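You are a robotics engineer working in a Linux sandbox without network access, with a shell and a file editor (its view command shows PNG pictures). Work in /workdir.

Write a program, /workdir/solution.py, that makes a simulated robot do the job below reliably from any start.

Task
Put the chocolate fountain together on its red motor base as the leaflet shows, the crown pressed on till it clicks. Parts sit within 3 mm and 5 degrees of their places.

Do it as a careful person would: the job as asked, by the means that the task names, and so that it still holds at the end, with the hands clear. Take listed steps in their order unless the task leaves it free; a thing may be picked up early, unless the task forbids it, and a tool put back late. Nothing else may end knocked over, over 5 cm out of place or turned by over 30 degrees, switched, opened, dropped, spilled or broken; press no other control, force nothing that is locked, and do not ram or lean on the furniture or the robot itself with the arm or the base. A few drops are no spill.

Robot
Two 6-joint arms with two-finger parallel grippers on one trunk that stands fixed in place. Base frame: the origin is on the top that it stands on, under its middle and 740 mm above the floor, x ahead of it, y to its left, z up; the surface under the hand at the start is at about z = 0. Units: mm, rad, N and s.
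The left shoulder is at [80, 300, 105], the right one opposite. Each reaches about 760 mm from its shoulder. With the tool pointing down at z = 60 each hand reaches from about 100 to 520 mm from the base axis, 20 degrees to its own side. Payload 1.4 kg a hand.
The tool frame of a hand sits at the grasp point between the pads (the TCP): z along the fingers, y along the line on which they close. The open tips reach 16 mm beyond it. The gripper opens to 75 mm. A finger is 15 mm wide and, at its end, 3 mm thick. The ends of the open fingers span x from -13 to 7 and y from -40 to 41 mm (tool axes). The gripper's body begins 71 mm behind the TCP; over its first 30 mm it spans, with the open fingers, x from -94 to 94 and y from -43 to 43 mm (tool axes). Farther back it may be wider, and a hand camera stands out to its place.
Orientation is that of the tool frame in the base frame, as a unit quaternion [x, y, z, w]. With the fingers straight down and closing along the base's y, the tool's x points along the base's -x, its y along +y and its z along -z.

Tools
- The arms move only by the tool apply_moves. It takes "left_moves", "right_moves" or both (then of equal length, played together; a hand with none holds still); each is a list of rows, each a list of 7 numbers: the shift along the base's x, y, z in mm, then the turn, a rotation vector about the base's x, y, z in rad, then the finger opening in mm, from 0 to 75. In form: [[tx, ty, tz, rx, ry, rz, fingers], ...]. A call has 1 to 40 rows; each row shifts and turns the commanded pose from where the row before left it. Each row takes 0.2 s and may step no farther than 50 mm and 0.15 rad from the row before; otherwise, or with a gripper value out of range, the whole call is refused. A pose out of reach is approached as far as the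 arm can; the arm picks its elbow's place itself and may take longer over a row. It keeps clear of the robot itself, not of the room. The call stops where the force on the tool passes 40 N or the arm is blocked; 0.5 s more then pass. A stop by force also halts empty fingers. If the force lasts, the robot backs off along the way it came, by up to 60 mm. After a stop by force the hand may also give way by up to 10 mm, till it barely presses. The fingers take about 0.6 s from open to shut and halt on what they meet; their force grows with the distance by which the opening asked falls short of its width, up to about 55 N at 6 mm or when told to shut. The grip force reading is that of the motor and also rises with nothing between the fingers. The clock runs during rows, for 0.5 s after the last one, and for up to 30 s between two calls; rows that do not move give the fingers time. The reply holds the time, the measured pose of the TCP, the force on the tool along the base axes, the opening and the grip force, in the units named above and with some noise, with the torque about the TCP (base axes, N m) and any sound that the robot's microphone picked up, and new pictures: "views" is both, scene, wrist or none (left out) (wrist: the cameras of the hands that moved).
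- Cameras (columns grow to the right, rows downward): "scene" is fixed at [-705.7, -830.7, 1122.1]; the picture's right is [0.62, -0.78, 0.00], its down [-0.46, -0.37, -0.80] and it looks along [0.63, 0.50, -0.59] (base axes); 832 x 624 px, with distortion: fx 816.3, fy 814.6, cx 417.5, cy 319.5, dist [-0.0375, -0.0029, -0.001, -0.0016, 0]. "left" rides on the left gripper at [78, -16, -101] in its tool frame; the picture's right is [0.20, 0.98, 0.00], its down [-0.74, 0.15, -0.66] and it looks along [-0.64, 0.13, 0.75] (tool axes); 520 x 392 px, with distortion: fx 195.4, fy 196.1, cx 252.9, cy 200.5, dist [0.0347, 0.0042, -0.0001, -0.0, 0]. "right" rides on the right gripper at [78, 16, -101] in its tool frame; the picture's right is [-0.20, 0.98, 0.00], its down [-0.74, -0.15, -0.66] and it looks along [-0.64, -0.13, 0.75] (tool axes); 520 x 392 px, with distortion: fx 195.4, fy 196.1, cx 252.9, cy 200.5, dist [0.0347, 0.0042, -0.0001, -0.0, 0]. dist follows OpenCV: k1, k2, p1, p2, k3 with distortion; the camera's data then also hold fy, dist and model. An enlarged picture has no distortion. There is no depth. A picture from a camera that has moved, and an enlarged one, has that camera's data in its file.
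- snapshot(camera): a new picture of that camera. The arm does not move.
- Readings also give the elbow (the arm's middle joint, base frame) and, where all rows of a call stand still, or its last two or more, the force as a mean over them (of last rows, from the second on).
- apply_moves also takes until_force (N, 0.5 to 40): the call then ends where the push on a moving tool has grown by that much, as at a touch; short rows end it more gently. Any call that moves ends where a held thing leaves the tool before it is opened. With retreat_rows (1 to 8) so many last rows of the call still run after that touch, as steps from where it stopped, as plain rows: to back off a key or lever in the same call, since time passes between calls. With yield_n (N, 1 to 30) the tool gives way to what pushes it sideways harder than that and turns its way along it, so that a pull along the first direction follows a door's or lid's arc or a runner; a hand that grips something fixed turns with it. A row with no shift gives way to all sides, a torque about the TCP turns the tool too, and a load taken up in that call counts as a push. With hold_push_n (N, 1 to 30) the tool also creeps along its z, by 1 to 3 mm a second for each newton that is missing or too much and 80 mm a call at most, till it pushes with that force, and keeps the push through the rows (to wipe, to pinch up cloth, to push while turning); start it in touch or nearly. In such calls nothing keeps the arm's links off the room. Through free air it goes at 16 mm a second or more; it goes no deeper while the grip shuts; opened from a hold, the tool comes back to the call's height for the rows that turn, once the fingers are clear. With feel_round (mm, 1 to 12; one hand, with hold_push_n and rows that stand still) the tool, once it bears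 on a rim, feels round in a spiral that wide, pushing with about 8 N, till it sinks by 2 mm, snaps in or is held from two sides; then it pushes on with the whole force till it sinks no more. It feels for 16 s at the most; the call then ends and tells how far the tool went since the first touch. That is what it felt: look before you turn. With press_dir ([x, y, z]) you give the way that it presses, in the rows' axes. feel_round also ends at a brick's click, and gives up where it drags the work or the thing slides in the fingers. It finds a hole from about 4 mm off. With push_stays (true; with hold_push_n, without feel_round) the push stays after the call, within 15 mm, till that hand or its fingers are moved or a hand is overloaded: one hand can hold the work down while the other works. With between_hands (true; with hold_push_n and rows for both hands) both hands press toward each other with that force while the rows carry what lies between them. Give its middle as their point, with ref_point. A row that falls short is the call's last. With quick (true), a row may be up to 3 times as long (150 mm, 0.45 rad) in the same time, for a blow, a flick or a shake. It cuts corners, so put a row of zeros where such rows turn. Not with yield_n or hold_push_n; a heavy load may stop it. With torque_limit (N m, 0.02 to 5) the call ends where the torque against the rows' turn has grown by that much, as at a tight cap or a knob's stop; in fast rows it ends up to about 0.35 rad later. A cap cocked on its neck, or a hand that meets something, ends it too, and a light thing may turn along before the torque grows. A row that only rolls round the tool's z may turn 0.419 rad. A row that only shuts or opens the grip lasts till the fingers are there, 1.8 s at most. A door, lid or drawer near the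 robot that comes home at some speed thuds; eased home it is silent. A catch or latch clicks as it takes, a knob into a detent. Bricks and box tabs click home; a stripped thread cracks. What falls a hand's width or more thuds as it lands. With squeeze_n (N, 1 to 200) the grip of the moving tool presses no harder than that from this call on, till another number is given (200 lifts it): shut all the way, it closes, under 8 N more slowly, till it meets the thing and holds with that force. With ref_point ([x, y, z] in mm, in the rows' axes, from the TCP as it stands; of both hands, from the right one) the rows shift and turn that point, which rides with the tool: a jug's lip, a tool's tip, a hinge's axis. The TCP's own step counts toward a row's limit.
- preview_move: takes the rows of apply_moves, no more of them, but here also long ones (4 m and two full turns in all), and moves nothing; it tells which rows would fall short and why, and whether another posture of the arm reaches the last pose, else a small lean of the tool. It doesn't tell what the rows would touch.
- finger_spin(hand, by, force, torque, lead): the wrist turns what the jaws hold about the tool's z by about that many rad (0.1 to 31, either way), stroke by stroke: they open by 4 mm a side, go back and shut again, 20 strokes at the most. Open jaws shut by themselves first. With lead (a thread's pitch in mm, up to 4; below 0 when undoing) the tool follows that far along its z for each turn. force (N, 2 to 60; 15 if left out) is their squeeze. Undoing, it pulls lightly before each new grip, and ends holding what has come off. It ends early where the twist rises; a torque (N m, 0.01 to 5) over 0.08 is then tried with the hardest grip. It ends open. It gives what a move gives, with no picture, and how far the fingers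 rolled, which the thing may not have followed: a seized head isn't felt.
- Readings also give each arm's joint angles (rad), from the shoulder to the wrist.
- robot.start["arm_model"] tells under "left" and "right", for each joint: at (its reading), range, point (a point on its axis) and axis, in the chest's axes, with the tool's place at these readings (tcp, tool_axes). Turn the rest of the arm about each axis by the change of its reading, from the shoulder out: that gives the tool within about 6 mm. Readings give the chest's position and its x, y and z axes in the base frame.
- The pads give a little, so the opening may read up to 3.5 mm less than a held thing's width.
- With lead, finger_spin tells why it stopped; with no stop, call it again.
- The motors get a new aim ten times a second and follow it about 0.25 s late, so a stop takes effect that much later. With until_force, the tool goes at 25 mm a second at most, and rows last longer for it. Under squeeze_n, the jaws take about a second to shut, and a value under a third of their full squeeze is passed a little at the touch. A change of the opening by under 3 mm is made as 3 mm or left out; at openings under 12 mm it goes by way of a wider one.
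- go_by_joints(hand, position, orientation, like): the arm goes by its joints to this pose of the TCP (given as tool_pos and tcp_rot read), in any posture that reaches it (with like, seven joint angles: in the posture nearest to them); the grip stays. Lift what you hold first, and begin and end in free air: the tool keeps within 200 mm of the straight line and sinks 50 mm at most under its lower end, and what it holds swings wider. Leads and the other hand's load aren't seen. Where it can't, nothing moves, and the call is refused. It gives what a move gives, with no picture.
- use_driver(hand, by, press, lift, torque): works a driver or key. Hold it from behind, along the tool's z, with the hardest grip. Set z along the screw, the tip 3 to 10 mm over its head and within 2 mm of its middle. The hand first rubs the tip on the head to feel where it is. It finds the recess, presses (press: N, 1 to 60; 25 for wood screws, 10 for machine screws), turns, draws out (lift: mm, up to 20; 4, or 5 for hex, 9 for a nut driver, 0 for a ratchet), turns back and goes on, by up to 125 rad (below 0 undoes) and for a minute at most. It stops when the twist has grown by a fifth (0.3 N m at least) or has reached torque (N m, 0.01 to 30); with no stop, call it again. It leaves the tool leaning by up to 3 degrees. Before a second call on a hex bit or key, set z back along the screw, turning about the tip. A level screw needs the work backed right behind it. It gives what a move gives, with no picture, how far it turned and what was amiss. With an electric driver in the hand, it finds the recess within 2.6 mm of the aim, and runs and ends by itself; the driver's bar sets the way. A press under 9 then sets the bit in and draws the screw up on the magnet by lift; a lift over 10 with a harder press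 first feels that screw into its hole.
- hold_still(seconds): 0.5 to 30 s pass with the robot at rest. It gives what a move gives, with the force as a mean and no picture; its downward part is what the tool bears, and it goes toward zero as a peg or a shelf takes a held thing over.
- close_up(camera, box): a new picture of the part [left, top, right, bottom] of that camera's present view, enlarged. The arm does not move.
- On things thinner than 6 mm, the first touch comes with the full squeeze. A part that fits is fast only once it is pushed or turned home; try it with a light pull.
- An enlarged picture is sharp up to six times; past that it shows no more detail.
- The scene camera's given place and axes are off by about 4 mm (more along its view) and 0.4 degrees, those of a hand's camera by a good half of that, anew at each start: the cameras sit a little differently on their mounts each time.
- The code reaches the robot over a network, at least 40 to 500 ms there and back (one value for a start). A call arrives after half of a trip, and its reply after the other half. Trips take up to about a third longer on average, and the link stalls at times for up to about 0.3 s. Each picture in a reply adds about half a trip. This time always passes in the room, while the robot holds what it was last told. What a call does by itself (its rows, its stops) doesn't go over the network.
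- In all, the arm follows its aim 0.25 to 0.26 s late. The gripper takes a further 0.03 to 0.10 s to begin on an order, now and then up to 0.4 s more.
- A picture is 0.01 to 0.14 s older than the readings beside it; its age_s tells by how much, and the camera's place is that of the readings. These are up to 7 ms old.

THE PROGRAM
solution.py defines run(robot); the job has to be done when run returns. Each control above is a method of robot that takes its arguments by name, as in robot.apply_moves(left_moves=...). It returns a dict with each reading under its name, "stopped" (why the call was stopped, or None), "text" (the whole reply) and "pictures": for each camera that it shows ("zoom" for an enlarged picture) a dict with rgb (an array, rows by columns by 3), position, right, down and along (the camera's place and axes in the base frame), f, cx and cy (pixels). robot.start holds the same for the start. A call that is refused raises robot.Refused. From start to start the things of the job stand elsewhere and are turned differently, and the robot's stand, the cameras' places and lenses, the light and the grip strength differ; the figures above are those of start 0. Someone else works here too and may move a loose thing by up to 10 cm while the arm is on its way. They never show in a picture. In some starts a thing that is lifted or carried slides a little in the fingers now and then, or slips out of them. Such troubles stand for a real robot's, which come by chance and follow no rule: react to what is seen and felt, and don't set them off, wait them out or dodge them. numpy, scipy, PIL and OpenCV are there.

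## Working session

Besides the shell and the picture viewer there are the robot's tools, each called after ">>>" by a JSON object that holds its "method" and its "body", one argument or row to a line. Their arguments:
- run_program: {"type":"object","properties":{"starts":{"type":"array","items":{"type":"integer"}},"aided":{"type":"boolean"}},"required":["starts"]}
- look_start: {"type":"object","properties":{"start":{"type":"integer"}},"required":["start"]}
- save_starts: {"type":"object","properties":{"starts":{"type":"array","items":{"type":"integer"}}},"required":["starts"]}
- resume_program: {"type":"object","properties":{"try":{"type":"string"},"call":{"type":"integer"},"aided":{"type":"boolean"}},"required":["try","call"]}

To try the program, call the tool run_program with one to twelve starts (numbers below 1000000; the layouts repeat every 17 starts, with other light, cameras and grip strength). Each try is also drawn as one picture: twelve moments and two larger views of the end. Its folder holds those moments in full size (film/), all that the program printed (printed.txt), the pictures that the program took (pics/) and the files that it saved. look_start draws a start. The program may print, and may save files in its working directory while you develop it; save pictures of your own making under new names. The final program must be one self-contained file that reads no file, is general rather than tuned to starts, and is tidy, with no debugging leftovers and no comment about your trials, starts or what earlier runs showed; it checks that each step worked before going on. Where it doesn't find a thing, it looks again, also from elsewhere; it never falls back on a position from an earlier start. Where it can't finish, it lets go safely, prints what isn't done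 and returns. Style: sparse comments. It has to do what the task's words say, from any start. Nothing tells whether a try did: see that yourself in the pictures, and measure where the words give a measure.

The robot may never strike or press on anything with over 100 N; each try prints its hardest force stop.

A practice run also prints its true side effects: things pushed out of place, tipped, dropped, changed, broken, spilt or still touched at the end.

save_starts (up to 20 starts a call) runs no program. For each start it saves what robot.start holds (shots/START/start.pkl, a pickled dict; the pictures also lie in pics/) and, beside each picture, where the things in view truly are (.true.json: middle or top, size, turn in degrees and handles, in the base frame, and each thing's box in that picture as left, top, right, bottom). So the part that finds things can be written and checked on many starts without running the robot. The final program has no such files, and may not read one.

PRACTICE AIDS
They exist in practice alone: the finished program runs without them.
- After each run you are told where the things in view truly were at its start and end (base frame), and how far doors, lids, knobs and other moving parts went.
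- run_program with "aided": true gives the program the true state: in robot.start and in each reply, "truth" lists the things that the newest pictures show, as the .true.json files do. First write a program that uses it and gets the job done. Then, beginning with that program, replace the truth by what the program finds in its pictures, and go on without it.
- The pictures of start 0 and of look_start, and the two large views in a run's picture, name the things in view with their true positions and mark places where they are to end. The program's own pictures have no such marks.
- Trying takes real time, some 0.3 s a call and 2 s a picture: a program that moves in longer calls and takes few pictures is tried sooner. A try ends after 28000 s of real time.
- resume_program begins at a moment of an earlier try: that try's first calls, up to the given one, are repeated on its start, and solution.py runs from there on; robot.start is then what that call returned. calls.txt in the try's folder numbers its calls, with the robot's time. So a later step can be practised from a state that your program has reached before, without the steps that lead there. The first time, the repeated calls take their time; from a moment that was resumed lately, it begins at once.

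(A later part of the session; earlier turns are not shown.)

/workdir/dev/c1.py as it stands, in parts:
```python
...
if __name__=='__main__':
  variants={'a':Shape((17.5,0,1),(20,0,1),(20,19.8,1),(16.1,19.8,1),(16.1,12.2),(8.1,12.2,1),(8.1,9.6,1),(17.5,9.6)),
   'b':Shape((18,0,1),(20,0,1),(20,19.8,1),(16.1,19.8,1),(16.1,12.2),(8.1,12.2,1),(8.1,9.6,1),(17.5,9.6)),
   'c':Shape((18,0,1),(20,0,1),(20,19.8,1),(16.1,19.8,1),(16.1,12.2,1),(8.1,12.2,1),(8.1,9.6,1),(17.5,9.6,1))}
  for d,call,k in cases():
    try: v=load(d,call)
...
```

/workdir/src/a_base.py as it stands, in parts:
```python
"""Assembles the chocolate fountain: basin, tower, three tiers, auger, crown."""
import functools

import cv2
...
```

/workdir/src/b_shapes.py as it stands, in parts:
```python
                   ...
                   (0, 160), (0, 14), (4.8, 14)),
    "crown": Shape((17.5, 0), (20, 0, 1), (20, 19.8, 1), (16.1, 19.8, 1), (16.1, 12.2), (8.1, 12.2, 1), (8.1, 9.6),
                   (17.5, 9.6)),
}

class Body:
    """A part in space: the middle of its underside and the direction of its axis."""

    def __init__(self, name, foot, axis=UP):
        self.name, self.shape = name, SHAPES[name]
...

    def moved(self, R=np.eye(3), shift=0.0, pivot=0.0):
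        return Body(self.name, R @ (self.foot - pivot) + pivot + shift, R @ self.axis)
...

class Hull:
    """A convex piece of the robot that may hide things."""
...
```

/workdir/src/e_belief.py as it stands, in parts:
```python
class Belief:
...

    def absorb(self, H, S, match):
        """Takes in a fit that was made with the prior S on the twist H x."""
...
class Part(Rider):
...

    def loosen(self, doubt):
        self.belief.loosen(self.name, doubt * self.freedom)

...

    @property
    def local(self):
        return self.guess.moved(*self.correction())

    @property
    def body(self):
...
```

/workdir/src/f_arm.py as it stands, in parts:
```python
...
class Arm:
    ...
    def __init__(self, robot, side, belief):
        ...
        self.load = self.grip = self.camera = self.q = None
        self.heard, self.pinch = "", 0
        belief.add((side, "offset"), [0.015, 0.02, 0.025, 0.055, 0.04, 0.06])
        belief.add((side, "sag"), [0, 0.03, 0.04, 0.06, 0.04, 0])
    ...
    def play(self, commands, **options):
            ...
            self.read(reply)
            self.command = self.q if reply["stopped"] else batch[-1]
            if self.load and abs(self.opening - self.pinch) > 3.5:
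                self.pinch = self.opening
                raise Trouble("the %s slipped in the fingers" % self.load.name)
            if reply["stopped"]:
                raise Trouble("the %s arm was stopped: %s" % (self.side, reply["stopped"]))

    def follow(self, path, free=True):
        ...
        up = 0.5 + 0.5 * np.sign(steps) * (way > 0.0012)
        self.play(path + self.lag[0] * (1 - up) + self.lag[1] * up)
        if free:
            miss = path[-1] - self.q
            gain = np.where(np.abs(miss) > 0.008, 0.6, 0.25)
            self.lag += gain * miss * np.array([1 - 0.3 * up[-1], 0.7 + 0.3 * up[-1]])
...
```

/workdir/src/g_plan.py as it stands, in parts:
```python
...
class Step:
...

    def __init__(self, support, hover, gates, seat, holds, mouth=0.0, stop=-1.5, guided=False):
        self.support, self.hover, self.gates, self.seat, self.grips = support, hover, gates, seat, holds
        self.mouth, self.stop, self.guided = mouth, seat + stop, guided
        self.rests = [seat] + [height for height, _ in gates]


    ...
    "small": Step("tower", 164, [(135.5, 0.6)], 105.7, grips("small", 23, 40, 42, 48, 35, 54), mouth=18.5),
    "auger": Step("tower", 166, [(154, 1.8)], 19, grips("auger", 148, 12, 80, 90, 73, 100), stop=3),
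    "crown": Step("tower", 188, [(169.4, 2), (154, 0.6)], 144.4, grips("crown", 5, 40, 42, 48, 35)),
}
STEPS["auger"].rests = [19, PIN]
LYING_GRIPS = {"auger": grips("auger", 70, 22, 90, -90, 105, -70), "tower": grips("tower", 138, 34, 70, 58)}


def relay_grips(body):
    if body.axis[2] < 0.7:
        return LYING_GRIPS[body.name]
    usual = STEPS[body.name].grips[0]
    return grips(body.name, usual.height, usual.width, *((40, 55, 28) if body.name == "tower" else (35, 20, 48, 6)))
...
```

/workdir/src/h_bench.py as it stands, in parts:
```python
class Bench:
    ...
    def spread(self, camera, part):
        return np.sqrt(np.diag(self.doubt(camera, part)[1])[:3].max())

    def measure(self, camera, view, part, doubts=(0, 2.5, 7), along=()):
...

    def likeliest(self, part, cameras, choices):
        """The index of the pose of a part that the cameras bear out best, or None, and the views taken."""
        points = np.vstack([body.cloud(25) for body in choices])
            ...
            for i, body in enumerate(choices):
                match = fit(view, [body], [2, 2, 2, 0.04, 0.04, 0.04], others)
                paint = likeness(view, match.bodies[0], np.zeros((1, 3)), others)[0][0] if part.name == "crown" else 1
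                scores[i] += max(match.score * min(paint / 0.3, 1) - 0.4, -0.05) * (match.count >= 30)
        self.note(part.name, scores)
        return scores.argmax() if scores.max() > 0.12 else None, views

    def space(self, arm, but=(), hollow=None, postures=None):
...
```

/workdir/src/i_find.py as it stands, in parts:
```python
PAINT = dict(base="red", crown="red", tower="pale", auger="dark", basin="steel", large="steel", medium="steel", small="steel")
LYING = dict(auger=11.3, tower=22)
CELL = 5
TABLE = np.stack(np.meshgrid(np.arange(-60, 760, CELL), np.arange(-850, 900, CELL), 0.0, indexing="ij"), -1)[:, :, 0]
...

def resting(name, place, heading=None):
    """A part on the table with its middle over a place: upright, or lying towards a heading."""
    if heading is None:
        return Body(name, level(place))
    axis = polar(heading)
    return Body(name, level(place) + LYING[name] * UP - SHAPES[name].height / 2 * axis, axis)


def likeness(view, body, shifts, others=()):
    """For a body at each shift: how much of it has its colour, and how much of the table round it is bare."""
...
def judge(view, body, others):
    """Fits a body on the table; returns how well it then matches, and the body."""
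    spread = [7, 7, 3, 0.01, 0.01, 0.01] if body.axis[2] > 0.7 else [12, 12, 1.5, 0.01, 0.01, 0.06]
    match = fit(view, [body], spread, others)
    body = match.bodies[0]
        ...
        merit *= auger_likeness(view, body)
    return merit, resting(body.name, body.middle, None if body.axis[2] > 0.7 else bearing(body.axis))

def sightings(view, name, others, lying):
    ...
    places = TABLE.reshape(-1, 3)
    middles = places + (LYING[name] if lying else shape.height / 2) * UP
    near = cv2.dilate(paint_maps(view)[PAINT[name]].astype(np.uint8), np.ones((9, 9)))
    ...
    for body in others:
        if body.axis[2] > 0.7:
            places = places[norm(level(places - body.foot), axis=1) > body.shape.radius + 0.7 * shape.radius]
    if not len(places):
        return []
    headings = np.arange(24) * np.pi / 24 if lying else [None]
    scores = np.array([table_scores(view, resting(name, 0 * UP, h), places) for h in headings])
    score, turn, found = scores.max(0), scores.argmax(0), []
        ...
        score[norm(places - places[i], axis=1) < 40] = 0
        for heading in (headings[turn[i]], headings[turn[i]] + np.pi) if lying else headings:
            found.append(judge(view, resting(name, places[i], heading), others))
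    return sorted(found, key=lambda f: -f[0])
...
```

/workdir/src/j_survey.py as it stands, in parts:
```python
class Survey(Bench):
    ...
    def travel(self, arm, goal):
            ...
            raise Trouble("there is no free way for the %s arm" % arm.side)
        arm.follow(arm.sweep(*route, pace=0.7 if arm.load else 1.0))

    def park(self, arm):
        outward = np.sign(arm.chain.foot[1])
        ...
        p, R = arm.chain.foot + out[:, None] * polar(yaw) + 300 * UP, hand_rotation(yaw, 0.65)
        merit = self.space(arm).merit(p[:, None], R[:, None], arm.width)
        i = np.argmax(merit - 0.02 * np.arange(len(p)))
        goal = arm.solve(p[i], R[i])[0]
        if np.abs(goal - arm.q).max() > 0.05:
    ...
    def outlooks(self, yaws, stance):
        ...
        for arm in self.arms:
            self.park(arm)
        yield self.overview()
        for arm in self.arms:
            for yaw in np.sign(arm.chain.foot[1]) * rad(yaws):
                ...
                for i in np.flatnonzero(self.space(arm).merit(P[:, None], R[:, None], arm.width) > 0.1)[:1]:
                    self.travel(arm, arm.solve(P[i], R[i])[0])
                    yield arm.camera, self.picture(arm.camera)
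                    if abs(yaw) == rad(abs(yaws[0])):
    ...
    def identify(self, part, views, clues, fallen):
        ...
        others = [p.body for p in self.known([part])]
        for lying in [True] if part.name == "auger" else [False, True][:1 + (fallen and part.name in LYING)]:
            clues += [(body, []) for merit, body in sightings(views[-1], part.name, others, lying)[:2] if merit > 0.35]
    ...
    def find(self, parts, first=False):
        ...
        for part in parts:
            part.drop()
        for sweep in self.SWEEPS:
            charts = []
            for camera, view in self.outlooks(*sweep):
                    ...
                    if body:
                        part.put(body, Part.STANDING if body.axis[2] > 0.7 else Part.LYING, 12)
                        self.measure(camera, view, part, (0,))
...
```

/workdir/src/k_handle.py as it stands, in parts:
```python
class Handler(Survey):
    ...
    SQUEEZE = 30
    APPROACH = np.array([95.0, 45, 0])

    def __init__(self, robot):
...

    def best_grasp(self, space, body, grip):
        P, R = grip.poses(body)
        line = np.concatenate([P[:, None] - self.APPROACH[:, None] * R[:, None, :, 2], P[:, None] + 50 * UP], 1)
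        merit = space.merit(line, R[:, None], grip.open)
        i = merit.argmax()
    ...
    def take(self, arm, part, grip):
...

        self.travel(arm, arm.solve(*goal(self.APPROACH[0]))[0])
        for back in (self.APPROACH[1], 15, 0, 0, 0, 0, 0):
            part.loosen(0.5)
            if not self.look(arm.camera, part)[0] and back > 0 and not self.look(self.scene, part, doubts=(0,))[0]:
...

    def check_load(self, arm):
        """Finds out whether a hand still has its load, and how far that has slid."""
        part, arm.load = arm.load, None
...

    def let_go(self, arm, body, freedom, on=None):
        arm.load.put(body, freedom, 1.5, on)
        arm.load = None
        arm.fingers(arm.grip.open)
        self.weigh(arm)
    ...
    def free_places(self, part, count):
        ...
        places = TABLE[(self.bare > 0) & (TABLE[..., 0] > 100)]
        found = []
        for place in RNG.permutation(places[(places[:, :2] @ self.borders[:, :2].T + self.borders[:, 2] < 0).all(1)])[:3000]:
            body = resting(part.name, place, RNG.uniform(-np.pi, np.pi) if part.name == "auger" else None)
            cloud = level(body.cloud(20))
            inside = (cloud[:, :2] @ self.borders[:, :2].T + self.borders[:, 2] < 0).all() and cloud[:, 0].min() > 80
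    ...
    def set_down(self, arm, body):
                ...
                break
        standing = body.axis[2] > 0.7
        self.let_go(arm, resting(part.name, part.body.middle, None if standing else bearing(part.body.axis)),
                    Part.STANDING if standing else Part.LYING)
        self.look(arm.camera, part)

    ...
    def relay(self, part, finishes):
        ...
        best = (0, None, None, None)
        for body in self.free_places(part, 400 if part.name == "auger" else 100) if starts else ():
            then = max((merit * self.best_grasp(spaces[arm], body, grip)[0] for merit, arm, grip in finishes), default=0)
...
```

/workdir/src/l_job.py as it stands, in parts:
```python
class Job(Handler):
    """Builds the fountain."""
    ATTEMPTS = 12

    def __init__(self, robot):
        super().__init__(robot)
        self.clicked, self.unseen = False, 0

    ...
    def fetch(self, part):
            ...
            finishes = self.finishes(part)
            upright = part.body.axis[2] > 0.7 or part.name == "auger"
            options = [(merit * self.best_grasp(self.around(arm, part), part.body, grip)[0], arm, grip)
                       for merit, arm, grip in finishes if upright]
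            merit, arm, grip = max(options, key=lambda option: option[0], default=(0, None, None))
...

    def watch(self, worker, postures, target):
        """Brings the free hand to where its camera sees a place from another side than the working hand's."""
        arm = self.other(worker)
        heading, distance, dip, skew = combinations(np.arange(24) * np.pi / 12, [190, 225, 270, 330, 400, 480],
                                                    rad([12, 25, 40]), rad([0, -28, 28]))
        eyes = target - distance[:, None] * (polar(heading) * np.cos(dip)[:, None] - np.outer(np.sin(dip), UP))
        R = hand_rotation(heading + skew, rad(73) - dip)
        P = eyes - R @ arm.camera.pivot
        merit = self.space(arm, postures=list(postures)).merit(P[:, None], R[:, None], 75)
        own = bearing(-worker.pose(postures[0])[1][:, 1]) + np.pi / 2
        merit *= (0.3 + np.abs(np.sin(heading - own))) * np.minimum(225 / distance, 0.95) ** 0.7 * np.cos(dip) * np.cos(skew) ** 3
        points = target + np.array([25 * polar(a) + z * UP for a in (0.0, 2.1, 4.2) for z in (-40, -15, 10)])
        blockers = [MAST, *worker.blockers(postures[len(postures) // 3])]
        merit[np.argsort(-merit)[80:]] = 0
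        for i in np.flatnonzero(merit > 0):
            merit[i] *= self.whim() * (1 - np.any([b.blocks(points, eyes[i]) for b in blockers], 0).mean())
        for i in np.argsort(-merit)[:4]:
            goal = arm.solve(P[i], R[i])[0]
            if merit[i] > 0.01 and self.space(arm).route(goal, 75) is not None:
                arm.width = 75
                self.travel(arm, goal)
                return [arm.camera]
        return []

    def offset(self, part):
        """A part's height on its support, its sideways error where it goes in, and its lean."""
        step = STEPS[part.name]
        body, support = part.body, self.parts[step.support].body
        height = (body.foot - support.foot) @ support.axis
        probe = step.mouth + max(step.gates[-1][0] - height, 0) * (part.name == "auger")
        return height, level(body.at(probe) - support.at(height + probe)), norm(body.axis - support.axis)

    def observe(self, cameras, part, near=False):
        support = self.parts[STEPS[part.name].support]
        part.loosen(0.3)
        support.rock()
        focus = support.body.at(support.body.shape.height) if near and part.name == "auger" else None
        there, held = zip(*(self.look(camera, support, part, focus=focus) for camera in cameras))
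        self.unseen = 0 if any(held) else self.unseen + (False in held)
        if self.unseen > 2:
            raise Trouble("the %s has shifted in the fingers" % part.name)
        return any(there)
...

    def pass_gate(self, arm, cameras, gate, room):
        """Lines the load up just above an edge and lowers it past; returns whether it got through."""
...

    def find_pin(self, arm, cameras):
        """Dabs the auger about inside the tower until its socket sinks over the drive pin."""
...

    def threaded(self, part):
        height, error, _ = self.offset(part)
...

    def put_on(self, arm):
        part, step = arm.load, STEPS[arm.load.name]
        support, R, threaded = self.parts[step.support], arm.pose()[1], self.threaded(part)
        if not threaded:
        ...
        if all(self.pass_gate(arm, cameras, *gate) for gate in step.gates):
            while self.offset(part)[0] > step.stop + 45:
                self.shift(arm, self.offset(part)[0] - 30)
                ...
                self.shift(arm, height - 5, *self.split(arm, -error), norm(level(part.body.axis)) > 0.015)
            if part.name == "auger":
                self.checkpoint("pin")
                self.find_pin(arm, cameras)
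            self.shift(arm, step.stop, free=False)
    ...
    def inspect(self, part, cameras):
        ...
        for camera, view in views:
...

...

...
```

View /workdir/pics/a.png

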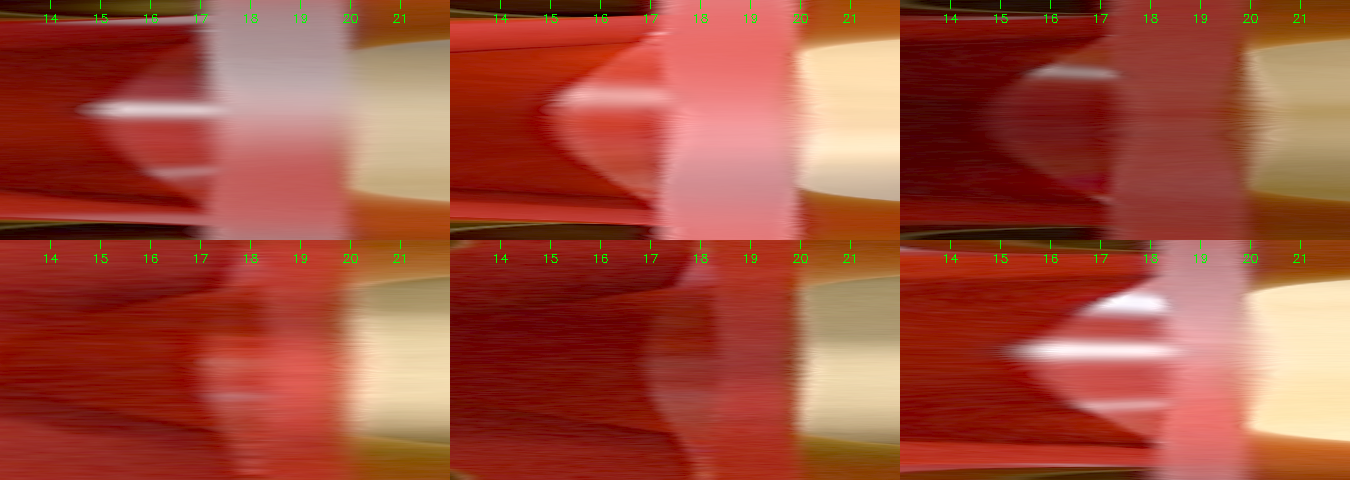

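```bash
cd /workdir/dev && python - <<'E'
s=open('c1.py').read()
a=s.index("  variants=");b=s.index("  for d,call,k")
s=s[:a]+"""  variants={'a':Shape((18.35,0,1),(20,0,1),(20,19.8,1),(17.3,19.8,1),(16.4,18.9),(16.4,12.2),(8.1,12.2,1),(8.1,9.6,1),(17.5,9.6),(17.5,.9)),
   'b':Shape((18.35,0,1),(20,0,1),(20,19.8,1),(17.3,19.8,1),(16.4,18.9,1),(16.4,12.2),(8.1,12.2,1),(8.1,9.6,1),(17.5,9.6),(17.5,.9,1)),
   'c':Shape((18.35,0,1),(20,0,1),(20,19.8,1),(17.3,19.8,1),(16.4,18.9,1),(16.4,12.2),(8.6,12.2,1),(7.7,11.3,1),(7.7,10.5,1),(8.6,9.6,1),(17.5,9.6),(17.5,.9,1))}
"""+s[b:]
open('c1.py','w').write(s)
E
python c1.py | awk '{k=($1=="038_start11" && $2>500)?"inv":"up"; for(i=0;i<3;i++){v=$(9+5*i); s=$(7+5*i+(k=="inv")); n[k,i]++; m[k,i]+=v; sc[k,i]+=s; if(!((k,i) in lo)||v<lo[k,i])lo[k,i]=v; if(!((k,i) in hi)||v>hi[k,i])hi[k,i]=v}} END{for(i=0;i<3;i++){print i,"up",sc["up",i]/n["up",i],m["up",i]/n["up",i],lo["up",i],hi["up",i],"inv",sc["inv",i]/n["inv",i],m["inv",i]/n["inv",i],lo["inv",i],hi["inv",i]}}'
```

```text
0 up 0.684231 0.203846 -0.10 +0.29 inv 0.706667 -0.123333 -0.21 -0.01
1 up 0.690577 0.235192 -0.03 +0.30 inv 0.721667 -0.185 -0.24 -0.09
2 up 0.657692 0.203077 -0.10 +0.30 inv 0.696667 -0.171667 -0.21 -0.09
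```

```bash
cd /workdir && cp -r src /tmp/src_038 && cd dev && python - <<'E'
from ed import sub
sub('b_shapes.py','''    "crown": Shape((17.5, 0), (20, 0, 1), (20, 19.8, 1), (16.1, 19.8, 1), (16.1, 12.2), (8.1, 12.2, 1), (8.1, 9.6),
                   (17.5, 9.6)),''','''    "crown": Shape((18.35, 0, 1), (20, 0, 1), (20, 19.8, 1), (17.3, 19.8, 1), (16.4, 18.9, 1), (16.4, 12.2),
                   (8.1, 12.2, 1), (8.1, 9.6, 1), (17.5, 9.6), (17.5, 0.9, 1)),''')
sub('b_shapes.py','''    def moved(self, R=np.eye(3)''','''    @property
    def lying(self):
        return abs(self.axis[2]) < 0.7

    def moved(self, R=np.eye(3)''')
sub('b_shapes.py','''class Hull:''','''def resting(name, place, axis=UP):
    """A part on the table with its middle over a place: on an end or on its side, whichever is nearer the axis."""
    half = SHAPES[name].height / 2
    axis, height = (unit(level(axis)), SIDES[name]) if abs(axis[2]) < 0.7 else (np.sign(axis[2]) * UP, half)
    return Body(name, level(place) + height * UP - half * axis, axis)


class Hull:''')
sub('b_shapes.py','''}


class Body:''','''}
# The parts that can lie on their side, and the height of their axis then.
SIDES = dict(auger=11.3, tower=22, crown=20)


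class Body:''')
sub('e_belief.py','''    def absorb(self, H, S, match):''','''    def learn(self, row, miss, sigma):
        """Takes in that a measure, which goes with row x, is truly greater by miss."""
        gain = self.P @ row / (row @ self.P @ row + sigma ** 2)
        self.x, self.P = self.x + gain * miss, self.P - np.outer(gain, row @ self.P)

    def absorb(self, H, S, match):''')
sub('e_belief.py','''    def loosen(self, doubt):
        self.belief.loosen(self.name, doubt * self.freedom)''','''    def lay(self, body, doubt):
        self.put(resting(self.name, body.middle, body.axis), self.LYING if body.lying else self.STANDING, doubt)

    def loosen(self, doubt):
        self.belief.loosen(self.name, doubt * self.freedom)''')
sub('f_arm.py','''        self.heard, self.pinch = "", 0
''','''        self.heard, self.pinch, self.wary = "", 0, False
''')
sub('f_arm.py','''            self.command = self.q if reply["stopped"] else batch[-1]
''','''            halt = reply["stopped"] or "out of reach" in reply["text"]
            self.command = self.q if halt else batch[-1]
''')
sub('f_arm.py','''            if reply["stopped"]:
                raise Trouble("the %s arm was stopped: %s" % (self.side, reply["stopped"]))
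''','''            if halt:
                self.wary = True
                raise Trouble("the %s arm was held up (%s)" % (self.side, reply["stopped"] or "out of reach"))
''')
sub('f_arm.py','''        self.play(path + self.lag[0] * (1 - up) + self.lag[1] * up)
        if free:
            miss = path[-1] - self.q
''','''        self.play(path + self.lag[0] * (1 - up) + self.lag[1] * up, **(dict(until_force=30) if self.wary and free else {}))
        if free:
            miss = np.clip(path[-1] - self.q, -0.05, 0.05)
''')
sub('g_plan.py','''        if body.axis[2] > 0.7:
            R = hand_rotation(HEADINGS, np.arccos(-self.load.axis[2]))
        else:
            R = about(body.axis, rad([0, -12, 12, -24, 24])) @ hand_rotation(bearing(-self.load.axis[0] * body.axis), 0)
''','''        x, _, z = -self.load.axis
        if body.lying:
            R = about(body.axis, rad([0, -12, 12, -24, 24])) @ hand_rotation(bearing(x * body.axis), 0)
        else:
            R = hand_rotation(HEADINGS, np.arctan2(x * body.axis[2], z * body.axis[2]))
''')
sub('g_plan.py','''    def __init__(self, support, hover, gates, seat, holds, mouth=0.0, stop=-1.5, guided=False):
        self.support, self.hover, self.gates, self.seat, self.grips = support, hover, gates, seat, holds
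        self.mouth, self.stop, self.guided = mouth, seat + stop, guided
        self.rests = [seat] + [height for height, _ in gates]
''','''    def __init__(self, support, hover, gates, seat, holds, mouth=0.0, stop=-1.5, guided=False, depths=(7,), rests=None):
        self.support, self.hover, self.gates, self.seat, self.grips = support, hover, gates, seat, holds
        self.mouth, self.stop, self.guided, self.depths = mouth, seat + stop, guided, depths
        self.rests = [seat] + (rests or [height for height, _ in gates])
''')
sub('g_plan.py','''grips("auger", 148, 12, 80, 90, 73, 100), stop=3),''','''grips("auger", 148, 12, 80, 90, 73, 100), stop=3, depths=(7, 13),
                  rests=[PIN]),''')
sub('g_plan.py','''STEPS["auger"].rests = [19, PIN]
LYING_GRIPS = {"auger": grips("auger", 70, 22, 90, -90, 105, -70), "tower": grips("tower", 138, 34, 70, 58)}


def relay_grips(body):
    if body.axis[2] < 0.7:
        return LYING_GRIPS[body.name]
''','''LYING_GRIPS = {"auger": grips("auger", 70, 22, 90, -90, 105, -70), "tower": grips("tower", 138, 34, 70, 58),
               "crown": grips("crown", 10, 40, 90, -90, 70, -110)}


def relay_grips(body):
    """Grips for moving a part on the table; those for an upturned crown can lay it on its side."""
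    if body.lying:
        return LYING_GRIPS[body.name]
    if body.axis[2] < 0:
        return grips("crown", 12, 40, 228, 232, 133)
''')
sub('h_bench.py','''        return np.sqrt(np.diag(self.doubt(camera, part)[1])[:3].max())
''','''        """How far from the estimate a part may show, across the line of sight."""
        H = np.cross(unit(part.body.middle - camera.aim().eye), self.doubt(camera, part)[0][:3].T)
        return np.sqrt(np.diag(H.T @ self.belief.P @ H).max())
''')
sub('h_bench.py','''    def likeliest(self, part, cameras, choices):
        """The index of the pose of a part that the cameras bear out best, or None, and the views taken."""''','''    def likeliest(self, part, cameras, choices, spread=(2, 2, 2, 0.04, 0.04, 0.04), favour=0.0):
        """The index of the pose of a part that the cameras bear out best, or None, and the views taken."""''')
sub('h_bench.py','''[body], [2, 2, 2, 0.04, 0.04, 0.04], others)''','''[body], spread, others)''')
sub('h_bench.py','''        self.note(part.name, scores)
''','''        self.note(part.name, scores)
        scores[0] += favour
''')
sub('i_find.py','''LYING = dict(auger=11.3, tower=22)
''','')
sub('i_find.py','''def resting(name, place, heading=None):
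    """A part on the table with its middle over a place: upright, or lying towards a heading."""
    if heading is None:
        return Body(name, level(place))
    axis = polar(heading)
    return Body(name, level(place) + LYING[name] * UP - SHAPES[name].height / 2 * axis, axis)


''','')
sub('i_find.py','''    spread = [7, 7, 3, 0.01, 0.01, 0.01] if body.axis[2] > 0.7 else [12, 12, 1.5, 0.01, 0.01, 0.06]''','''    spread = [12, 12, 1.5, 0.01, 0.01, 0.06] if body.lying else [7, 7, 3, 0.01, 0.01, 0.01]''')
sub('i_find.py','''resting(body.name, body.middle, None if body.axis[2] > 0.7 else bearing(body.axis))''','''resting(body.name, body.middle, body.axis)''')
sub('i_find.py','''(LYING[name] if lying''','''(SIDES[name] if lying''')
sub('i_find.py','''        if body.axis[2] > 0.7:
            places''','''        if not body.lying:
            places''')
sub('i_find.py','''    headings = np.arange(24) * np.pi / 24 if lying else [None]
    scores = np.array([table_scores(view, resting(name, 0 * UP, h), places) for h in headings])''','''    axes = polar(np.arange(24) * np.pi / 24) if lying else [UP]
    scores = np.array([table_scores(view, resting(name, 0 * UP, axis), places) for axis in axes])''')
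sub('i_find.py','''        for heading in (headings[turn[i]], headings[turn[i]] + np.pi) if lying else headings:
            found.append(judge(view, resting(name, places[i], heading), others))''','''        for axis in (axes[turn[i]], -axes[turn[i]]) if lying else axes:
            found.append(judge(view, resting(name, places[i], axis), others))''')
sub('j_survey.py','''part.name in LYING''','''part.name in SIDES''')
sub('j_survey.py','''                        part.put(body, Part.STANDING if body.axis[2] > 0.7 else Part.LYING, 12)''','''                        part.lay(body, 12)''')
sub('j_survey.py','''pace=0.7 if arm.load else 1.0))
''','''pace=0.7 if arm.load else 1.0))
        arm.wary = False
''')
sub('j_survey.py','''                    self.travel(arm, arm.solve(P[i], R[i])[0])
                    yield''','''                    with contextlib.suppress(Trouble):
                        self.travel(arm, arm.solve(P[i], R[i])[0])
                    yield''')
sub('a_base.py','import functools\n','import contextlib\nimport functools\n')
sub('j_survey.py','''        merit = self.space(arm).merit(p[:, None], R[:, None], arm.width)
        i = np.argmax(merit - 0.02 * np.arange(len(p)))
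''','''        merit = self.space(arm).merit(p[:, None], R[:, None], arm.width)
        i = np.argmax(merit - 0.02 * np.arange(len(p)) + arm.wary * RNG.uniform(0, 0.5, len(p)))
''')

# handler
sub('k_handle.py','''    APPROACH = np.array([95.0, 45, 0])
''','')
sub('k_handle.py','''    def best_grasp(self, space, body, grip):
        P, R = grip.poses(body)
        line = np.concatenate([P[:, None] - self.APPROACH[:, None] * R[:, None, :, 2], P[:, None] + 50 * UP], 1)
''','''    def approach(self, body):
        """The distances at which a hand halts on its way to a part."""
        return np.array([95, 45, 15, 0] if body.middle[2] < 82 else [55, 35, 15, 0])

    def best_grasp(self, space, body, grip):
        P, R = grip.poses(body)
        back = self.approach(body)[[0, 1, 3], None]
        line = np.concatenate([P[:, None] - back * R[:, None, :, 2], P[:, None] + 50 * UP], 1)
''')
sub('k_handle.py','''        self.travel(arm, arm.solve(*goal(self.APPROACH[0]))[0])
        for back in (self.APPROACH[1], 15, 0, 0, 0, 0, 0):
''','''        far, *halts = self.approach(part.body)
        self.travel(arm, arm.solve(*goal(far))[0])
        if part.name == "crown" and self.setbacks and not part.on:
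            self.check_attitude(arm, part)
        for back in halts + [0] * 4:
''')
sub('k_handle.py','''    def check_load(self, arm):
        """Finds out whether a hand still has its load, and how far that has slid."""''','''    def check_attitude(self, arm, part):
        """Only from close by does it show which way up the crown has come to rest."""
        body = part.body
        choices = [resting(part.name, body.middle, axis) for axis in (body.axis, UP, -UP, *polar(HEADINGS[::2]))]
        best, views = self.likeliest(part, [arm.camera], choices, [6, 6, 4, 0.03, 0.03, 0.12], favour=0.04)
        if best:
            part.lay(choices[best], 8)
            self.measure(*views[0], part)
            if part.body.axis @ body.axis < 0.95:
                raise Trouble("the %s has turned over" % part.name)

    def check_load(self, arm):
        """Finds out whether a hand still has its load, and how far that has slid; tells whether it is held as meant."""''')
sub('k_handle.py','''            part.drop()
            return
''','''            part.drop()
            return False
''')
sub('k_handle.py','''        for camera, view in views:
            self.measure(camera, view, part)

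''','''        for camera, view in views:
            self.measure(camera, view, part)
        return abs(arm.opening - arm.grip.width + 1) < 3 and (best is None or slides[best] < 10)

''')
sub('k_handle.py','''    def let_go(self, arm, body, freedom, on=None):
        arm.load.put(body, freedom, 1.5, on)
        arm.load = None
''','''    def let_go(self, arm):
        arm.load = None
''')
sub('k_handle.py','''            body = resting(part.name, place, RNG.uniform(-np.pi, np.pi) if part.name == "auger" else None)
''','''            body = resting(part.name, place, polar(RNG.uniform(-np.pi, np.pi)) if lying else UP)
''')
sub('k_handle.py','''        found = []
        for place in RNG''','''        found, lying = [], part.name == "auger" or part.name == "crown" and part.body.axis[2] < 0.7
        for place in RNG''')
sub('k_handle.py','''        standing = body.axis[2] > 0.7
        self.let_go(arm, resting(part.name, part.body.middle, None if standing else bearing(part.body.axis)),
                    Part.STANDING if standing else Part.LYING)
''','''        part.lay(part.body, 1.5)
        self.let_go(arm)
''')
sub('k_handle.py','''400 if part.name == "auger" else 100''','''100 if part.body.axis[2] > 0.7 else 400''')
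E
python - <<'E'
import re
s=open('/workdir/src/l_job.py').read()
def between(a,b,new):
    global s
    i=s.index(a);j=s.index(b,i);s=s[:i]+new+s[j:]
s=s.replace('''    ATTEMPTS = 12
''','''    ATTEMPTS = 15
''').replace('''self.clicked, self.unseen = False, 0''','''self.clicked, self.unseen, self.stations = False, 0, []''')
s=s.replace('''            upright = part.body.axis[2] > 0.7 or part.name == "auger"
''','').replace('''for merit, arm, grip in finishes if upright]''','''for merit, arm, grip in finishes]''')
s=s.replace('''            self.park(arm)

    def watch''','''            if not arm.load:
                self.park(arm)

    def watch''')
between('    def watch(','    def offset(','''    def watch(self, worker, postures, target):
        """Brings the free hand to where its camera adds most to what the other cameras see of a place."""
        arm, posture = self.other(worker), postures[len(postures) // 3]
        heading, distance, dip, skew = combinations(np.arange(24) * np.pi / 12, [190, 225, 270, 330, 400, 480],
                                                    rad([12, 25, 40]), rad([0, -28, 28]))
        eyes = target - distance[:, None] * (polar(heading) * np.cos(dip)[:, None] - np.outer(np.sin(dip), UP))
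        R = hand_rotation(heading + skew, rad(73) - dip)
        P = eyes - R @ arm.camera.pivot
        goals = arm.solve(P, R)[0]
        merit = self.space(arm, postures=list(postures)).merit(P[:, None], R[:, None], 75) * np.cos(skew) ** 3
        points = target + np.array([20 * polar(a) + z * UP for a in (0.0, 2.1, 4.2) for z in (-30, -10, 10)])
        blockers = [MAST, *worker.blockers(posture)]

        def clear(eye, hiders):
            return 1 - np.any([b.blocks(points, eye) for b in hiders], 0).mean()

        def sight(eye):
            return np.eye(3) - np.outer(unit(target - eye), unit(target - eye))

        known = np.diag([0.01, 0.01, 0.15]) + sum(0.5 * sight(eye) for eye in self.stations[-1:])
        if worker.load and worker.load.name != "auger":
            p, axes = worker.pose(posture)
            known += sight(p + axes @ worker.camera.pivot)
        scene = self.scene.aim().eye
        for i in np.flatnonzero(merit > 0):
            free = clear(eyes[i], blockers)
            info = known + free * min(225 / distance[i], 0.95) ** 2 * np.cos(dip[i]) * sight(eyes[i])
            info += 0.3 * clear(scene, [*blockers, Balls(*arm.balls(goals[i], 75))]) ** 2 * sight(scene)
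            merit[i] *= self.whim() * free / np.trace(np.linalg.inv(info)[:2, :2]) ** 0.8
        for i in np.argsort(-merit)[:4]:
            if merit[i] > 0 and self.space(arm).route(goals[i], 75) is not None:
                arm.width = 75
                self.travel(arm, goals[i])
                self.stations += [eyes[i]] * bool(worker.load)
                return [arm.camera]
        return []

''')
between('    def pass_gate(','    def find_pin(','''    def probe(self, arm, cameras, gate):
        """Lowers the load past an edge; tells whether it got through or came to rest on it."""
        part = arm.load
        for depth in STEPS[part.name].depths:
            self.shift(arm, gate - depth, free=False)
            self.trace(part, -gate)
            if self.offset(part)[0] < gate - depth + 4:
                self.observe(cameras, part, True)
            height, error, _ = self.offset(part)
            if height > gate - depth + 4 or norm(error) > 8:
                break
        else:
            return True
        if part.name == "auger" and abs(height - gate) < 6:
            # Resting on the rim fixes the height, and with it the depth along the camera's line of sight.
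            row = shifted(part.body.foot)[2] @ (part.jacobian() - self.parts["tower"].jacobian())
            self.belief.learn(row, gate - height, 0.5)
        return False

    def pass_gate(self, arm, cameras, gate, room):
        """Lines the load up just above an edge and lowers it past; returns whether it got through."""
        part, step = arm.load, STEPS[arm.load.name]
        aim, misses, tries = np.array([-0.4, 0]), 0, 0
        for i in range(45):
            self.observe(cameras, part, i % 4 > 0)
            height, error, _ = self.offset(part)
            if height < gate - step.depths[-1] + 4:
                if norm(error) > 8:
                    raise Trouble("the %s went past the fountain" % part.name)
                return True
            along, across = self.split(arm, error) - aim
            allowed = (0.55 * room + 0.04 * misses) * (1 + 0.1 * tries)
            upright = norm(level(part.body.axis)) < 0.02 + 0.002 * tries
            self.trace(part, gate)
            if height > gate + 3 + 3 * room or abs(across) > allowed or abs(along) > allowed + 0.4 or not upright:
                self.shift(arm, max(gate + 2.5, height - 30), -along, -across * (abs(across) > allowed), not upright)
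                tries += 1
                continue
            if self.probe(arm, cameras, gate):
                return True
            if step.guided and gate == step.gates[-1][0]:
                return False
            if misses == len(SIDESTEPS):
                break
            slide = self.split(arm, self.offset(part)[1])[0]
            aim = np.array([-np.sign(slide) * (0.9, 0.3, 1.4, -0.3)[misses % 4], min(room, 1.8) * SIDESTEPS[misses]])
            misses, tries = misses + 1, 0
            self.shift(arm, gate + 2.5, aim[0] - slide)
        raise Trouble("the %s would not go on" % part.name)

    def sink(self, arm, cameras):
        """Lowers the auger down the tower, keeping it in the middle."""
        part = arm.load
        for _ in range(10):
            goal = self.offset(part)[0] - 25
            if goal < PIN + 8:
                return
            self.shift(arm, goal, free=False)
            self.observe(cameras, part)
            height, error, _ = self.offset(part)
            self.trace(part, 1)
            stuck = height > goal + 10
            self.shift(arm, height + (8 if stuck else -5), *self.split(arm, -error), norm(level(part.body.axis)) > 0.015)
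        raise Trouble("the auger sticks in the tower")

''')
between('    def threaded(','    def put_on(','''    def over_fountain(self, part, reach):
        height, error, _ = self.offset(part)
        return norm(error) < reach and height < STEPS[part.name].hover + 8

''')
s=s.replace('''arm.pose()[1], self.threaded(part)''','''arm.pose()[1], self.over_fountain(part, 12)''')
s=s.replace('''        self.unseen = 0
        if not any(''','''        self.unseen = 0
        self.stack[0].loosen(1.5)
        if not any(''')
between('            while self.offset(part)[0] > step.stop + 45:','                self.checkpoint("pin")','''            if part.name == "auger":
                self.sink(arm, cameras)
''')
between('    def attempt(','    def give_up(','''    def attempt(self, part):
        """One go at a part; it returns only with the part in its place."""
        step = STEPS[part.name]
        arm = next((arm for arm in self.arms if arm.load), None)
        if arm is None:
            if self.stack[0].lost and not self.find_fountain():
                raise Trouble("the motor base is nowhere to be seen")
            if not part.lost and not part.on and self.look(self.scene, part)[0] is False:
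                part.lost = True
            if part.lost and self.search(part) and (part.name != "crown" or self.clicked):
                return
            self.rest()
            arm = self.fetch(part)
            arm.heard = ""
        cameras = self.put_on(arm)
        if part.name == "crown":
            self.press(arm)
        part.put(Body(part.name, step.seat * UP), Part.SEATED, 1.5, self.parts[step.support])
        self.let_go(arm)
        if not self.inspect(part, cameras) or part.name == "crown" and not self.snapped(arm):
            raise Lost(part)

    def unload(self, arm, firm):
        """Leaves the load on the fountain if it is far enough on, or else sets it down beside it."""
        part, step = arm.load, STEPS[arm.load.name]
        height = self.offset(part)[0]
        far_on = step.rests[-1] + (3 if part.name == "auger" else -3) if firm else step.gates[0][0] + 3
        if self.over_fountain(part, 12) and height < far_on:
            self.snapped(arm)
            part.put(Body(part.name, height * UP), Part.ASKEW, 1.5, self.parts[step.support])
            part.lost = True
            return self.let_go(arm)
        if self.over_fountain(part, 45):
            self.shift(arm, step.hover + 15, free=False)
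        self.put_aside(arm)

    def recover(self, trouble):
        """Empties the hands and takes them out of the way; a part that is lined up and firmly held may stay."""
        self.setbacks += 1
        if isinstance(trouble, Lost):
            trouble.part.lost = True
        stay = trouble and self.setbacks % 3 and not self.stack[0].lost
        for arm in self.arms:
            firm = arm.load and self.check_load(arm)
            if arm.load:
                if not (stay and firm and self.over_fountain(arm.load, 12)):
                    self.unload(arm, firm)
            elif arm.width < 75:
                arm.fingers(max(arm.width, arm.grip.open))
                self.withdraw(arm)
                arm.width = 75
        self.rest()

    def install(self, part):
        self.setbacks, self.stations, trouble = 0, [], None
        for _ in range(self.ATTEMPTS):
            try:
                if trouble:
                    self.recover(trouble)
                if part not in self.stack:
                    self.attempt(part)
                    self.stack.append(part)
                return self.rest()
            except Trouble as new:
                trouble = new
            self.note("TROUBLE", trouble)
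        raise trouble

''')
s=s.replace('''class Job(Handler):''','''# Where to aim after each miss at a gate: across the arm's plane, in units of the gate's room.
SIDESTEPS = (0, 0, 1.2, -1.2, 0, 2.2, -2.2)


class Job(Handler):''')
open('/workdir/src/l_job.py','w').write(s)
E
cd /workdir && cp dev/cfg_std.json dev/cfg.json && python dev/build.py && cat dev/dry.py dev/fake.py dev/par.sh
```

```text
from s5 import *
import traceback,os
def fingers(self,width,**k):
    self.width=width;self.opening=width or self.grip.width-1
def dry(s):
    f='/workdir/shots/job%d.pkl'%s
    job,d=replay(s) if not os.path.exists(f) else (None,data(s))
    if job: pickle.dump((job.bare,job.seen,job.white),open(f,'wb'))
    job=Job(type('R',(),dict(start=d['start'])));job.bare,job.seen,job.white=pickle.load(open(f,'rb'))
    for n,b in truth_bodies(truth(d)).items(): job.parts[n].put(resting(n,b.middle,bearing(b.axis) if n=='auger' else None),Part.LYING if n=='auger' else Part.STANDING,1.5)
    job.map_clutter();job.out=[];return job
def patch():
    Arm.follow=nofollow;Arm.fingers=fingers;Arm.push=lambda self,*a: setattr(self,'heard','snap')
    Bench.look=lambda self,cam,*parts,**k:[True]*len(parts)
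    Job.find=lambda *a,**k:True
    Job.inspect=lambda *a:True
    def pg(self,arm,cams,gate,room): self.shift(arm,gate-7);return True
    Job.pass_gate=pg
    _take=Job.take
    def take(self,arm,part,grip):
        m=self.best_grasp(self.around(arm,part),part.body,grip)[0]
        self.out.append('%s:%s%.0f(%.1f)'%(part.name[:3],arm.side[0],np.degrees(np.arctan2(-grip.load.axis[0],-grip.load.axis[2])),m));_take(self,arm,part,grip)
    Job.take=take
    _watch=Job.watch
    def watch(self,w,p,t):
        c=_watch(self,w,p,t);self.out[-1]+='/%d'%norm(c[0].aim().eye-t) if c else '/-';return c
    Job.watch=watch
    _sd=Job.set_down
    def sd(self,arm,body): self.out[-1]+='>';_sd(self,arm,body)
    Job.set_down=sd
    Job.note=lambda self,*a: self.out.append('[%s]'%a[1]) if '[%s]'%a[1] not in self.out else 0
if __name__=='__main__':
  jobs=[(int(s),dry(int(s))) for s in sys.argv[1:]];patch()
  for s,job in jobs:
    t0=time.time()
    try:
        job.survey();job.rest()
        for n in STEPS: job.install(job.parts[n])
    except Exception as e:
        job.out.append(repr(e)+' '+'>'.join(f.name for f in traceback.extract_tb(e.__traceback__)[1:]))
    print(s,' '.join(job.out),'%.0fs'%(time.time()-t0),flush=True)
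from util import *
def clutter_from_truth(T):
    out=[]
    for t in T:
        if t['name'] in NAMES: continue
        c=np.array(t['centre']);s=np.array(t['size'])
        g=np.array(combinations(*[np.linspace(-v/2,v/2,int(v/12)+2) for v in s])).T
        if 'leaflet' in t['name']: g=g[g[:,1]+s[1]/2>=(g[:,2]+s[2]/2)*.55]
        out.append(g@about(UP,rad(t['yaw'])).T+c)
    return np.vstack(out)
def truth_of(st):
    T={}
    for f in __import__('glob').glob(f'/workdir/shots/{st%17}/pics/*.true.json'):
        d=json.load(open(f));d=d if isinstance(d,list) else d.get('things',d)
        for t in d: T[t['name']+str(t['centre'])]=t
    return list(T.values())
def init_truth(job,T):
    for n,b in truth_bodies(T).items():
        if n=='basin': b.foot[2]=.9
        job.parts[n].put(b,G['Part'].LYING if n=='auger' else G['Part'].STANDING,1.5)
    job.clutter=clutter_from_truth(T)
class Fake:
    def __init__(s,st): s.start=pickle.load(open(f'/workdir/shots/{st}/start.pkl','rb'))
def nofollow(self,path,free=True): self.q=path[-1];self.command=self.q
if __name__=='__main__':
  Arm.follow=nofollow
  for st in range(17):
    job=Job(Fake(st));init_truth(job,truth_of(st));t0=time.time();out=[]
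    try:
      for a in job.arms: job.park(a)
    except Trouble as e: out.append(str(e))
    for n,step in STEPS.items():
        part=job.parts[n]
        if not part.guess: out.append(n+':?');continue
        pl=job.plan(part)
        if pl:
            arm,tilt=pl;m1=job.best_grasp(arm,part.body,tilt,job.space(arm,[part]))[0];m2,R,line=job.best_placing(arm,held(n,tilt),job.space(arm,[part],job.stack[0].body.foot))
            out.append('%s:%s%d(%.1f,%.1f)'%(n,arm.side[0],np.degrees(tilt)+.5,m1,m2))
        else: out.append(n+':NONE')
        part.put(Body(n,job.parts[step.support].body.at(step.seat)),Part.STACKED,1)
    print(st,' '.join(out),'%.0fs'%(time.time()-t0))
#!/bin/bash
# par.sh script args... : split args over two procs
s=$1;shift;a=();b=();i=0
for x in "$@"; do if ((i++%2)); then b+=($x); else a+=($x); fi; done
export OMP_NUM_THREADS=1 OPENBLAS_NUM_THREADS=1
python $s ${a[@]} >/tmp/pa.txt 2>&1 & python $s ${b[@]} >/tmp/pb.txt 2>&1; wait; cat /tmp/pa.txt /tmp/pb.txt | sort -s -n -k1,1
```

```bash
cd /workdir/dev && python - <<'E'
from ed import sub
f='/workdir/dev/dry.py'
sub(f,"job.parts[n].put(resting(n,b.middle,bearing(b.axis) if n=='auger' else None),Part.LYING if n=='auger' else Part.STANDING,1.5)","""
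        mode=os.environ.get('MODE','')
        if mode and n=='crown': b=Body(n,b.foot,-UP if mode=='inv' else polar(RNG.uniform(0,6.3)))
        if mode=='side' and n=='tower': b=Body(n,b.foot+77*UP-77*(a:=polar(RNG.uniform(0,6.3))),a)
        job.parts[n].lay(b,1.5)""")
sub(f,"    Job.inspect=lambda *a:True\n","    Job.inspect=lambda *a:True\n    Job.check_attitude=lambda *a:None\n")
sub(f,"self.out[-1]+='/%d'%norm(c[0].aim().eye-t) if c else '/-';return c","""v=t-c[0].aim().eye if c else None
        sc=self.settle(self.scene).sees(t+np.array([20*polar(a) for a in (0.,1.5,3.,4.5)])).mean()
        self.out[-1]+=('/%d,h%.0f,d%.0f'%(norm(v),np.degrees(bearing(v)),-np.degrees(np.arcsin(unit(v)[2]))) if c else '/-')+('S' if sc>.7 else '');return c""")
E
./par.sh dry.py $(seq 17 33) | cut -c1-330
```

```text
17 bas:l30(0.8)/270,h45,d12 tow:r50(1.0)/224,h-30,d12 lar:l48(1.0)/270,h60,d12 med:l48(1.0)/270,h60,d12 sma:l42(0.8)/225,h75,d12 aug:l-90(0.5)> aug:l80(0.7)/270,h45,d12S cro:r35(0.9)> cro:l42(0.9)/224,h75,d12 12s
18 bas:l30(0.9)/330,h90,d12S tow:l42(0.7)/329,h90,d12S lar:l48(0.9)/400,h75,d12 med:l35(0.6)/400,h75,d12 sma:l42(1.0)/400,h75,d12 aug:l-70(0.5)> aug:l80(0.7)/480,h90,d12S cro:l42(0.9)/480,h75,d12 7s
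19 bas:l20(0.8)/270,h75,d12 tow:l42(1.0)/225,h75,d12 lar:l48(0.8)/270,h75,d12 med:l42(1.0)/270,h75,d12 sma:l42(0.9)/270,h75,d12 aug:l90(0.5)> aug:l90(0.7)/269,h60,d12 cro:l42(0.9)/269,h60,d12 9s
20 bas:l20(0.8)/270,h45,d25 tow:r42(1.0)/270,h-60,d25 lar:l44(0.7)/224,h45,d12 med:r42(0.8)/225,h-45,d12 sma:r42(1.0)/224,h-60,d12 aug:l80(0.5)/224,h60,d25 cro:r42(0.9)/225,h-60,d12 4s
21 bas:l30(0.9)/270,h60,d25 tow:r50(1.0)/225,h-45,d25S lar:l48(1.0)/225,h75,d12S med:l48(1.0)/224,h90,d12S sma:r54(0.7)/189,h-45,d12S aug:l80(0.5)/224,h90,d12S cro:l42(0.9)/225,h75,d12S 4s
22 bas:l30(0.8)/270,h75,d12 tow:l42(0.9)/225,h75,d12 lar:l48(0.9)/225,h75,d12 med:l42(1.0)/270,h60,d12 sma:l42(1.0)/225,h75,d12 aug:l90(0.4)/224,h60,d12 cro:l42(0.6)/225,h75,d12 5s
23 bas:l30(0.8)/269,h60,d12 tow:r58(0.9)/225,h-45,d12 lar:r35(0.9)> lar:l48(0.8)/225,h75,d12 med:l42(1.0)/269,h60,d12 sma:l42(1.0)/225,h75,d12 aug:l80(0.5)/225,h60,d12S cro:l42(0.9)/225,h75,d12 6s
24 bas:r30(0.9)/270,h-60,d12 tow:r42(0.9)/224,h-60,d12 lar:r48(0.7)/225,h-60,d12 med:l48(0.8)/224,h45,d12S sma:r42(1.0)/225,h-60,d12 aug:l90(0.5)/224,h45,d25 cro:r20(0.2)> cro:r42(0.9)/225,h-60,d12 8s
25 bas:l30(0.8)/270,h75,d12S tow:r58(0.9)/225,h-30,d12S lar:l48(0.9)/270,h75,d12S med:l42(1.0)/270,h75,d12S sma:l42(1.0)/270,h75,d12S aug:l-90(0.5)> aug:l80(0.7)/270,h75,d12S cro:l42(0.8)/269,h75,d12S 8s
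26 bas:l20(0.8)/270,h60,d25S tow:r42(1.0)/225,h-60,d12S lar:l48(0.8)/225,h60,d12S med:l42(1.0)/225,h60,d12S sma:l42(1.0)/225,h60,d12S aug:l90(0.7)> aug:l90(0.8)/190,h105,d12S cro:r48(0.4)/225,h-45,d12S 11s
27 bas:l20(0.9)/270,h75,d12 tow:l42(1.0)/225,h90,d12 lar:r54(0.7)/- med:l42(1.0)/224,h75,d12 sma:l42(1.0)/224,h75,d12 aug:l90(0.7)> aug:r80(0.7)/-S cro:l42(0.7)/225,h75,d12 8s
28 bas:l20(0.8)/270,h75,d12 tow:r50(1.0)/190,h-60,d12 lar:l44(0.7)/270,h75,d12 med:l42(1.0)/224,h75,d12 sma:r35(0.9)> sma:l42(1.0)/224,h75,d12 aug:l90(0.6)> aug:r90(0.7)/189,h-30,d25S cro:l42(0.6)/225,h75,d12 9s
29 bas:l20(0.8)/270,h60,d12 tow:r42(1.0)/270,h-30,d25 lar:l48(0.8)/224,h60,d12 med:l42(0.9)/270,h60,d12 sma:l42(1.0)/225,h75,d12 aug:l90(0.4)/270,h60,d25 cro:l42(0.7)/225,h75,d12 4s
30 bas:r30(0.8)/270,h-75,d12S tow:r42(1.0)/225,h-75,d12 lar:l20(0.9)> lar:r48(1.0)/225,h-75,d12 med:r20(0.9)> med:r42(1.0)/270,h-60,d12 sma:r42(0.9)/225,h-75,d12 aug:l90(0.5)/225,h30,d25 cro:r42(0.3)/224,h-75,d12S 11s
31 bas:l20(0.9)/270,h75,d12S tow:l42(0.8)/225,h90,d12S lar:l44(0.9)/270,h75,d12 med:l42(0.9)/270,h60,d12 sma:l42(1.0)/270,h75,d12S aug:l-70(0.7)> aug:r90(0.8)/189,h-30,d25 cro:l42(0.9)/225,h75,d12S 8s
32 bas:l30(0.8)/270,h60,d12 tow:r42(1.0)/270,h-30,d25 lar:l48(0.9)/225,h60,d12 med:l42(1.0)/270,h60,d12 sma:l42(1.0)/225,h75,d12 aug:l-90(0.5)> aug:l80(0.7)/225,h90,d12S cro:l42(0.8)/224,h75,d12 10s
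33 bas:r30(0.9)/270,h-60,d12S tow:r42(0.4)/270,h-60,d12S lar:r6(0.5)> lar:l48(0.8)/225,h60,d25 med:r42(1.0)/224,h-45,d12 sma:r42(0.8)/225,h-60,d12 aug:l90(0.6)/224,h45,d25 cro:r42(0.7)/225,h-60,d12 9s
```

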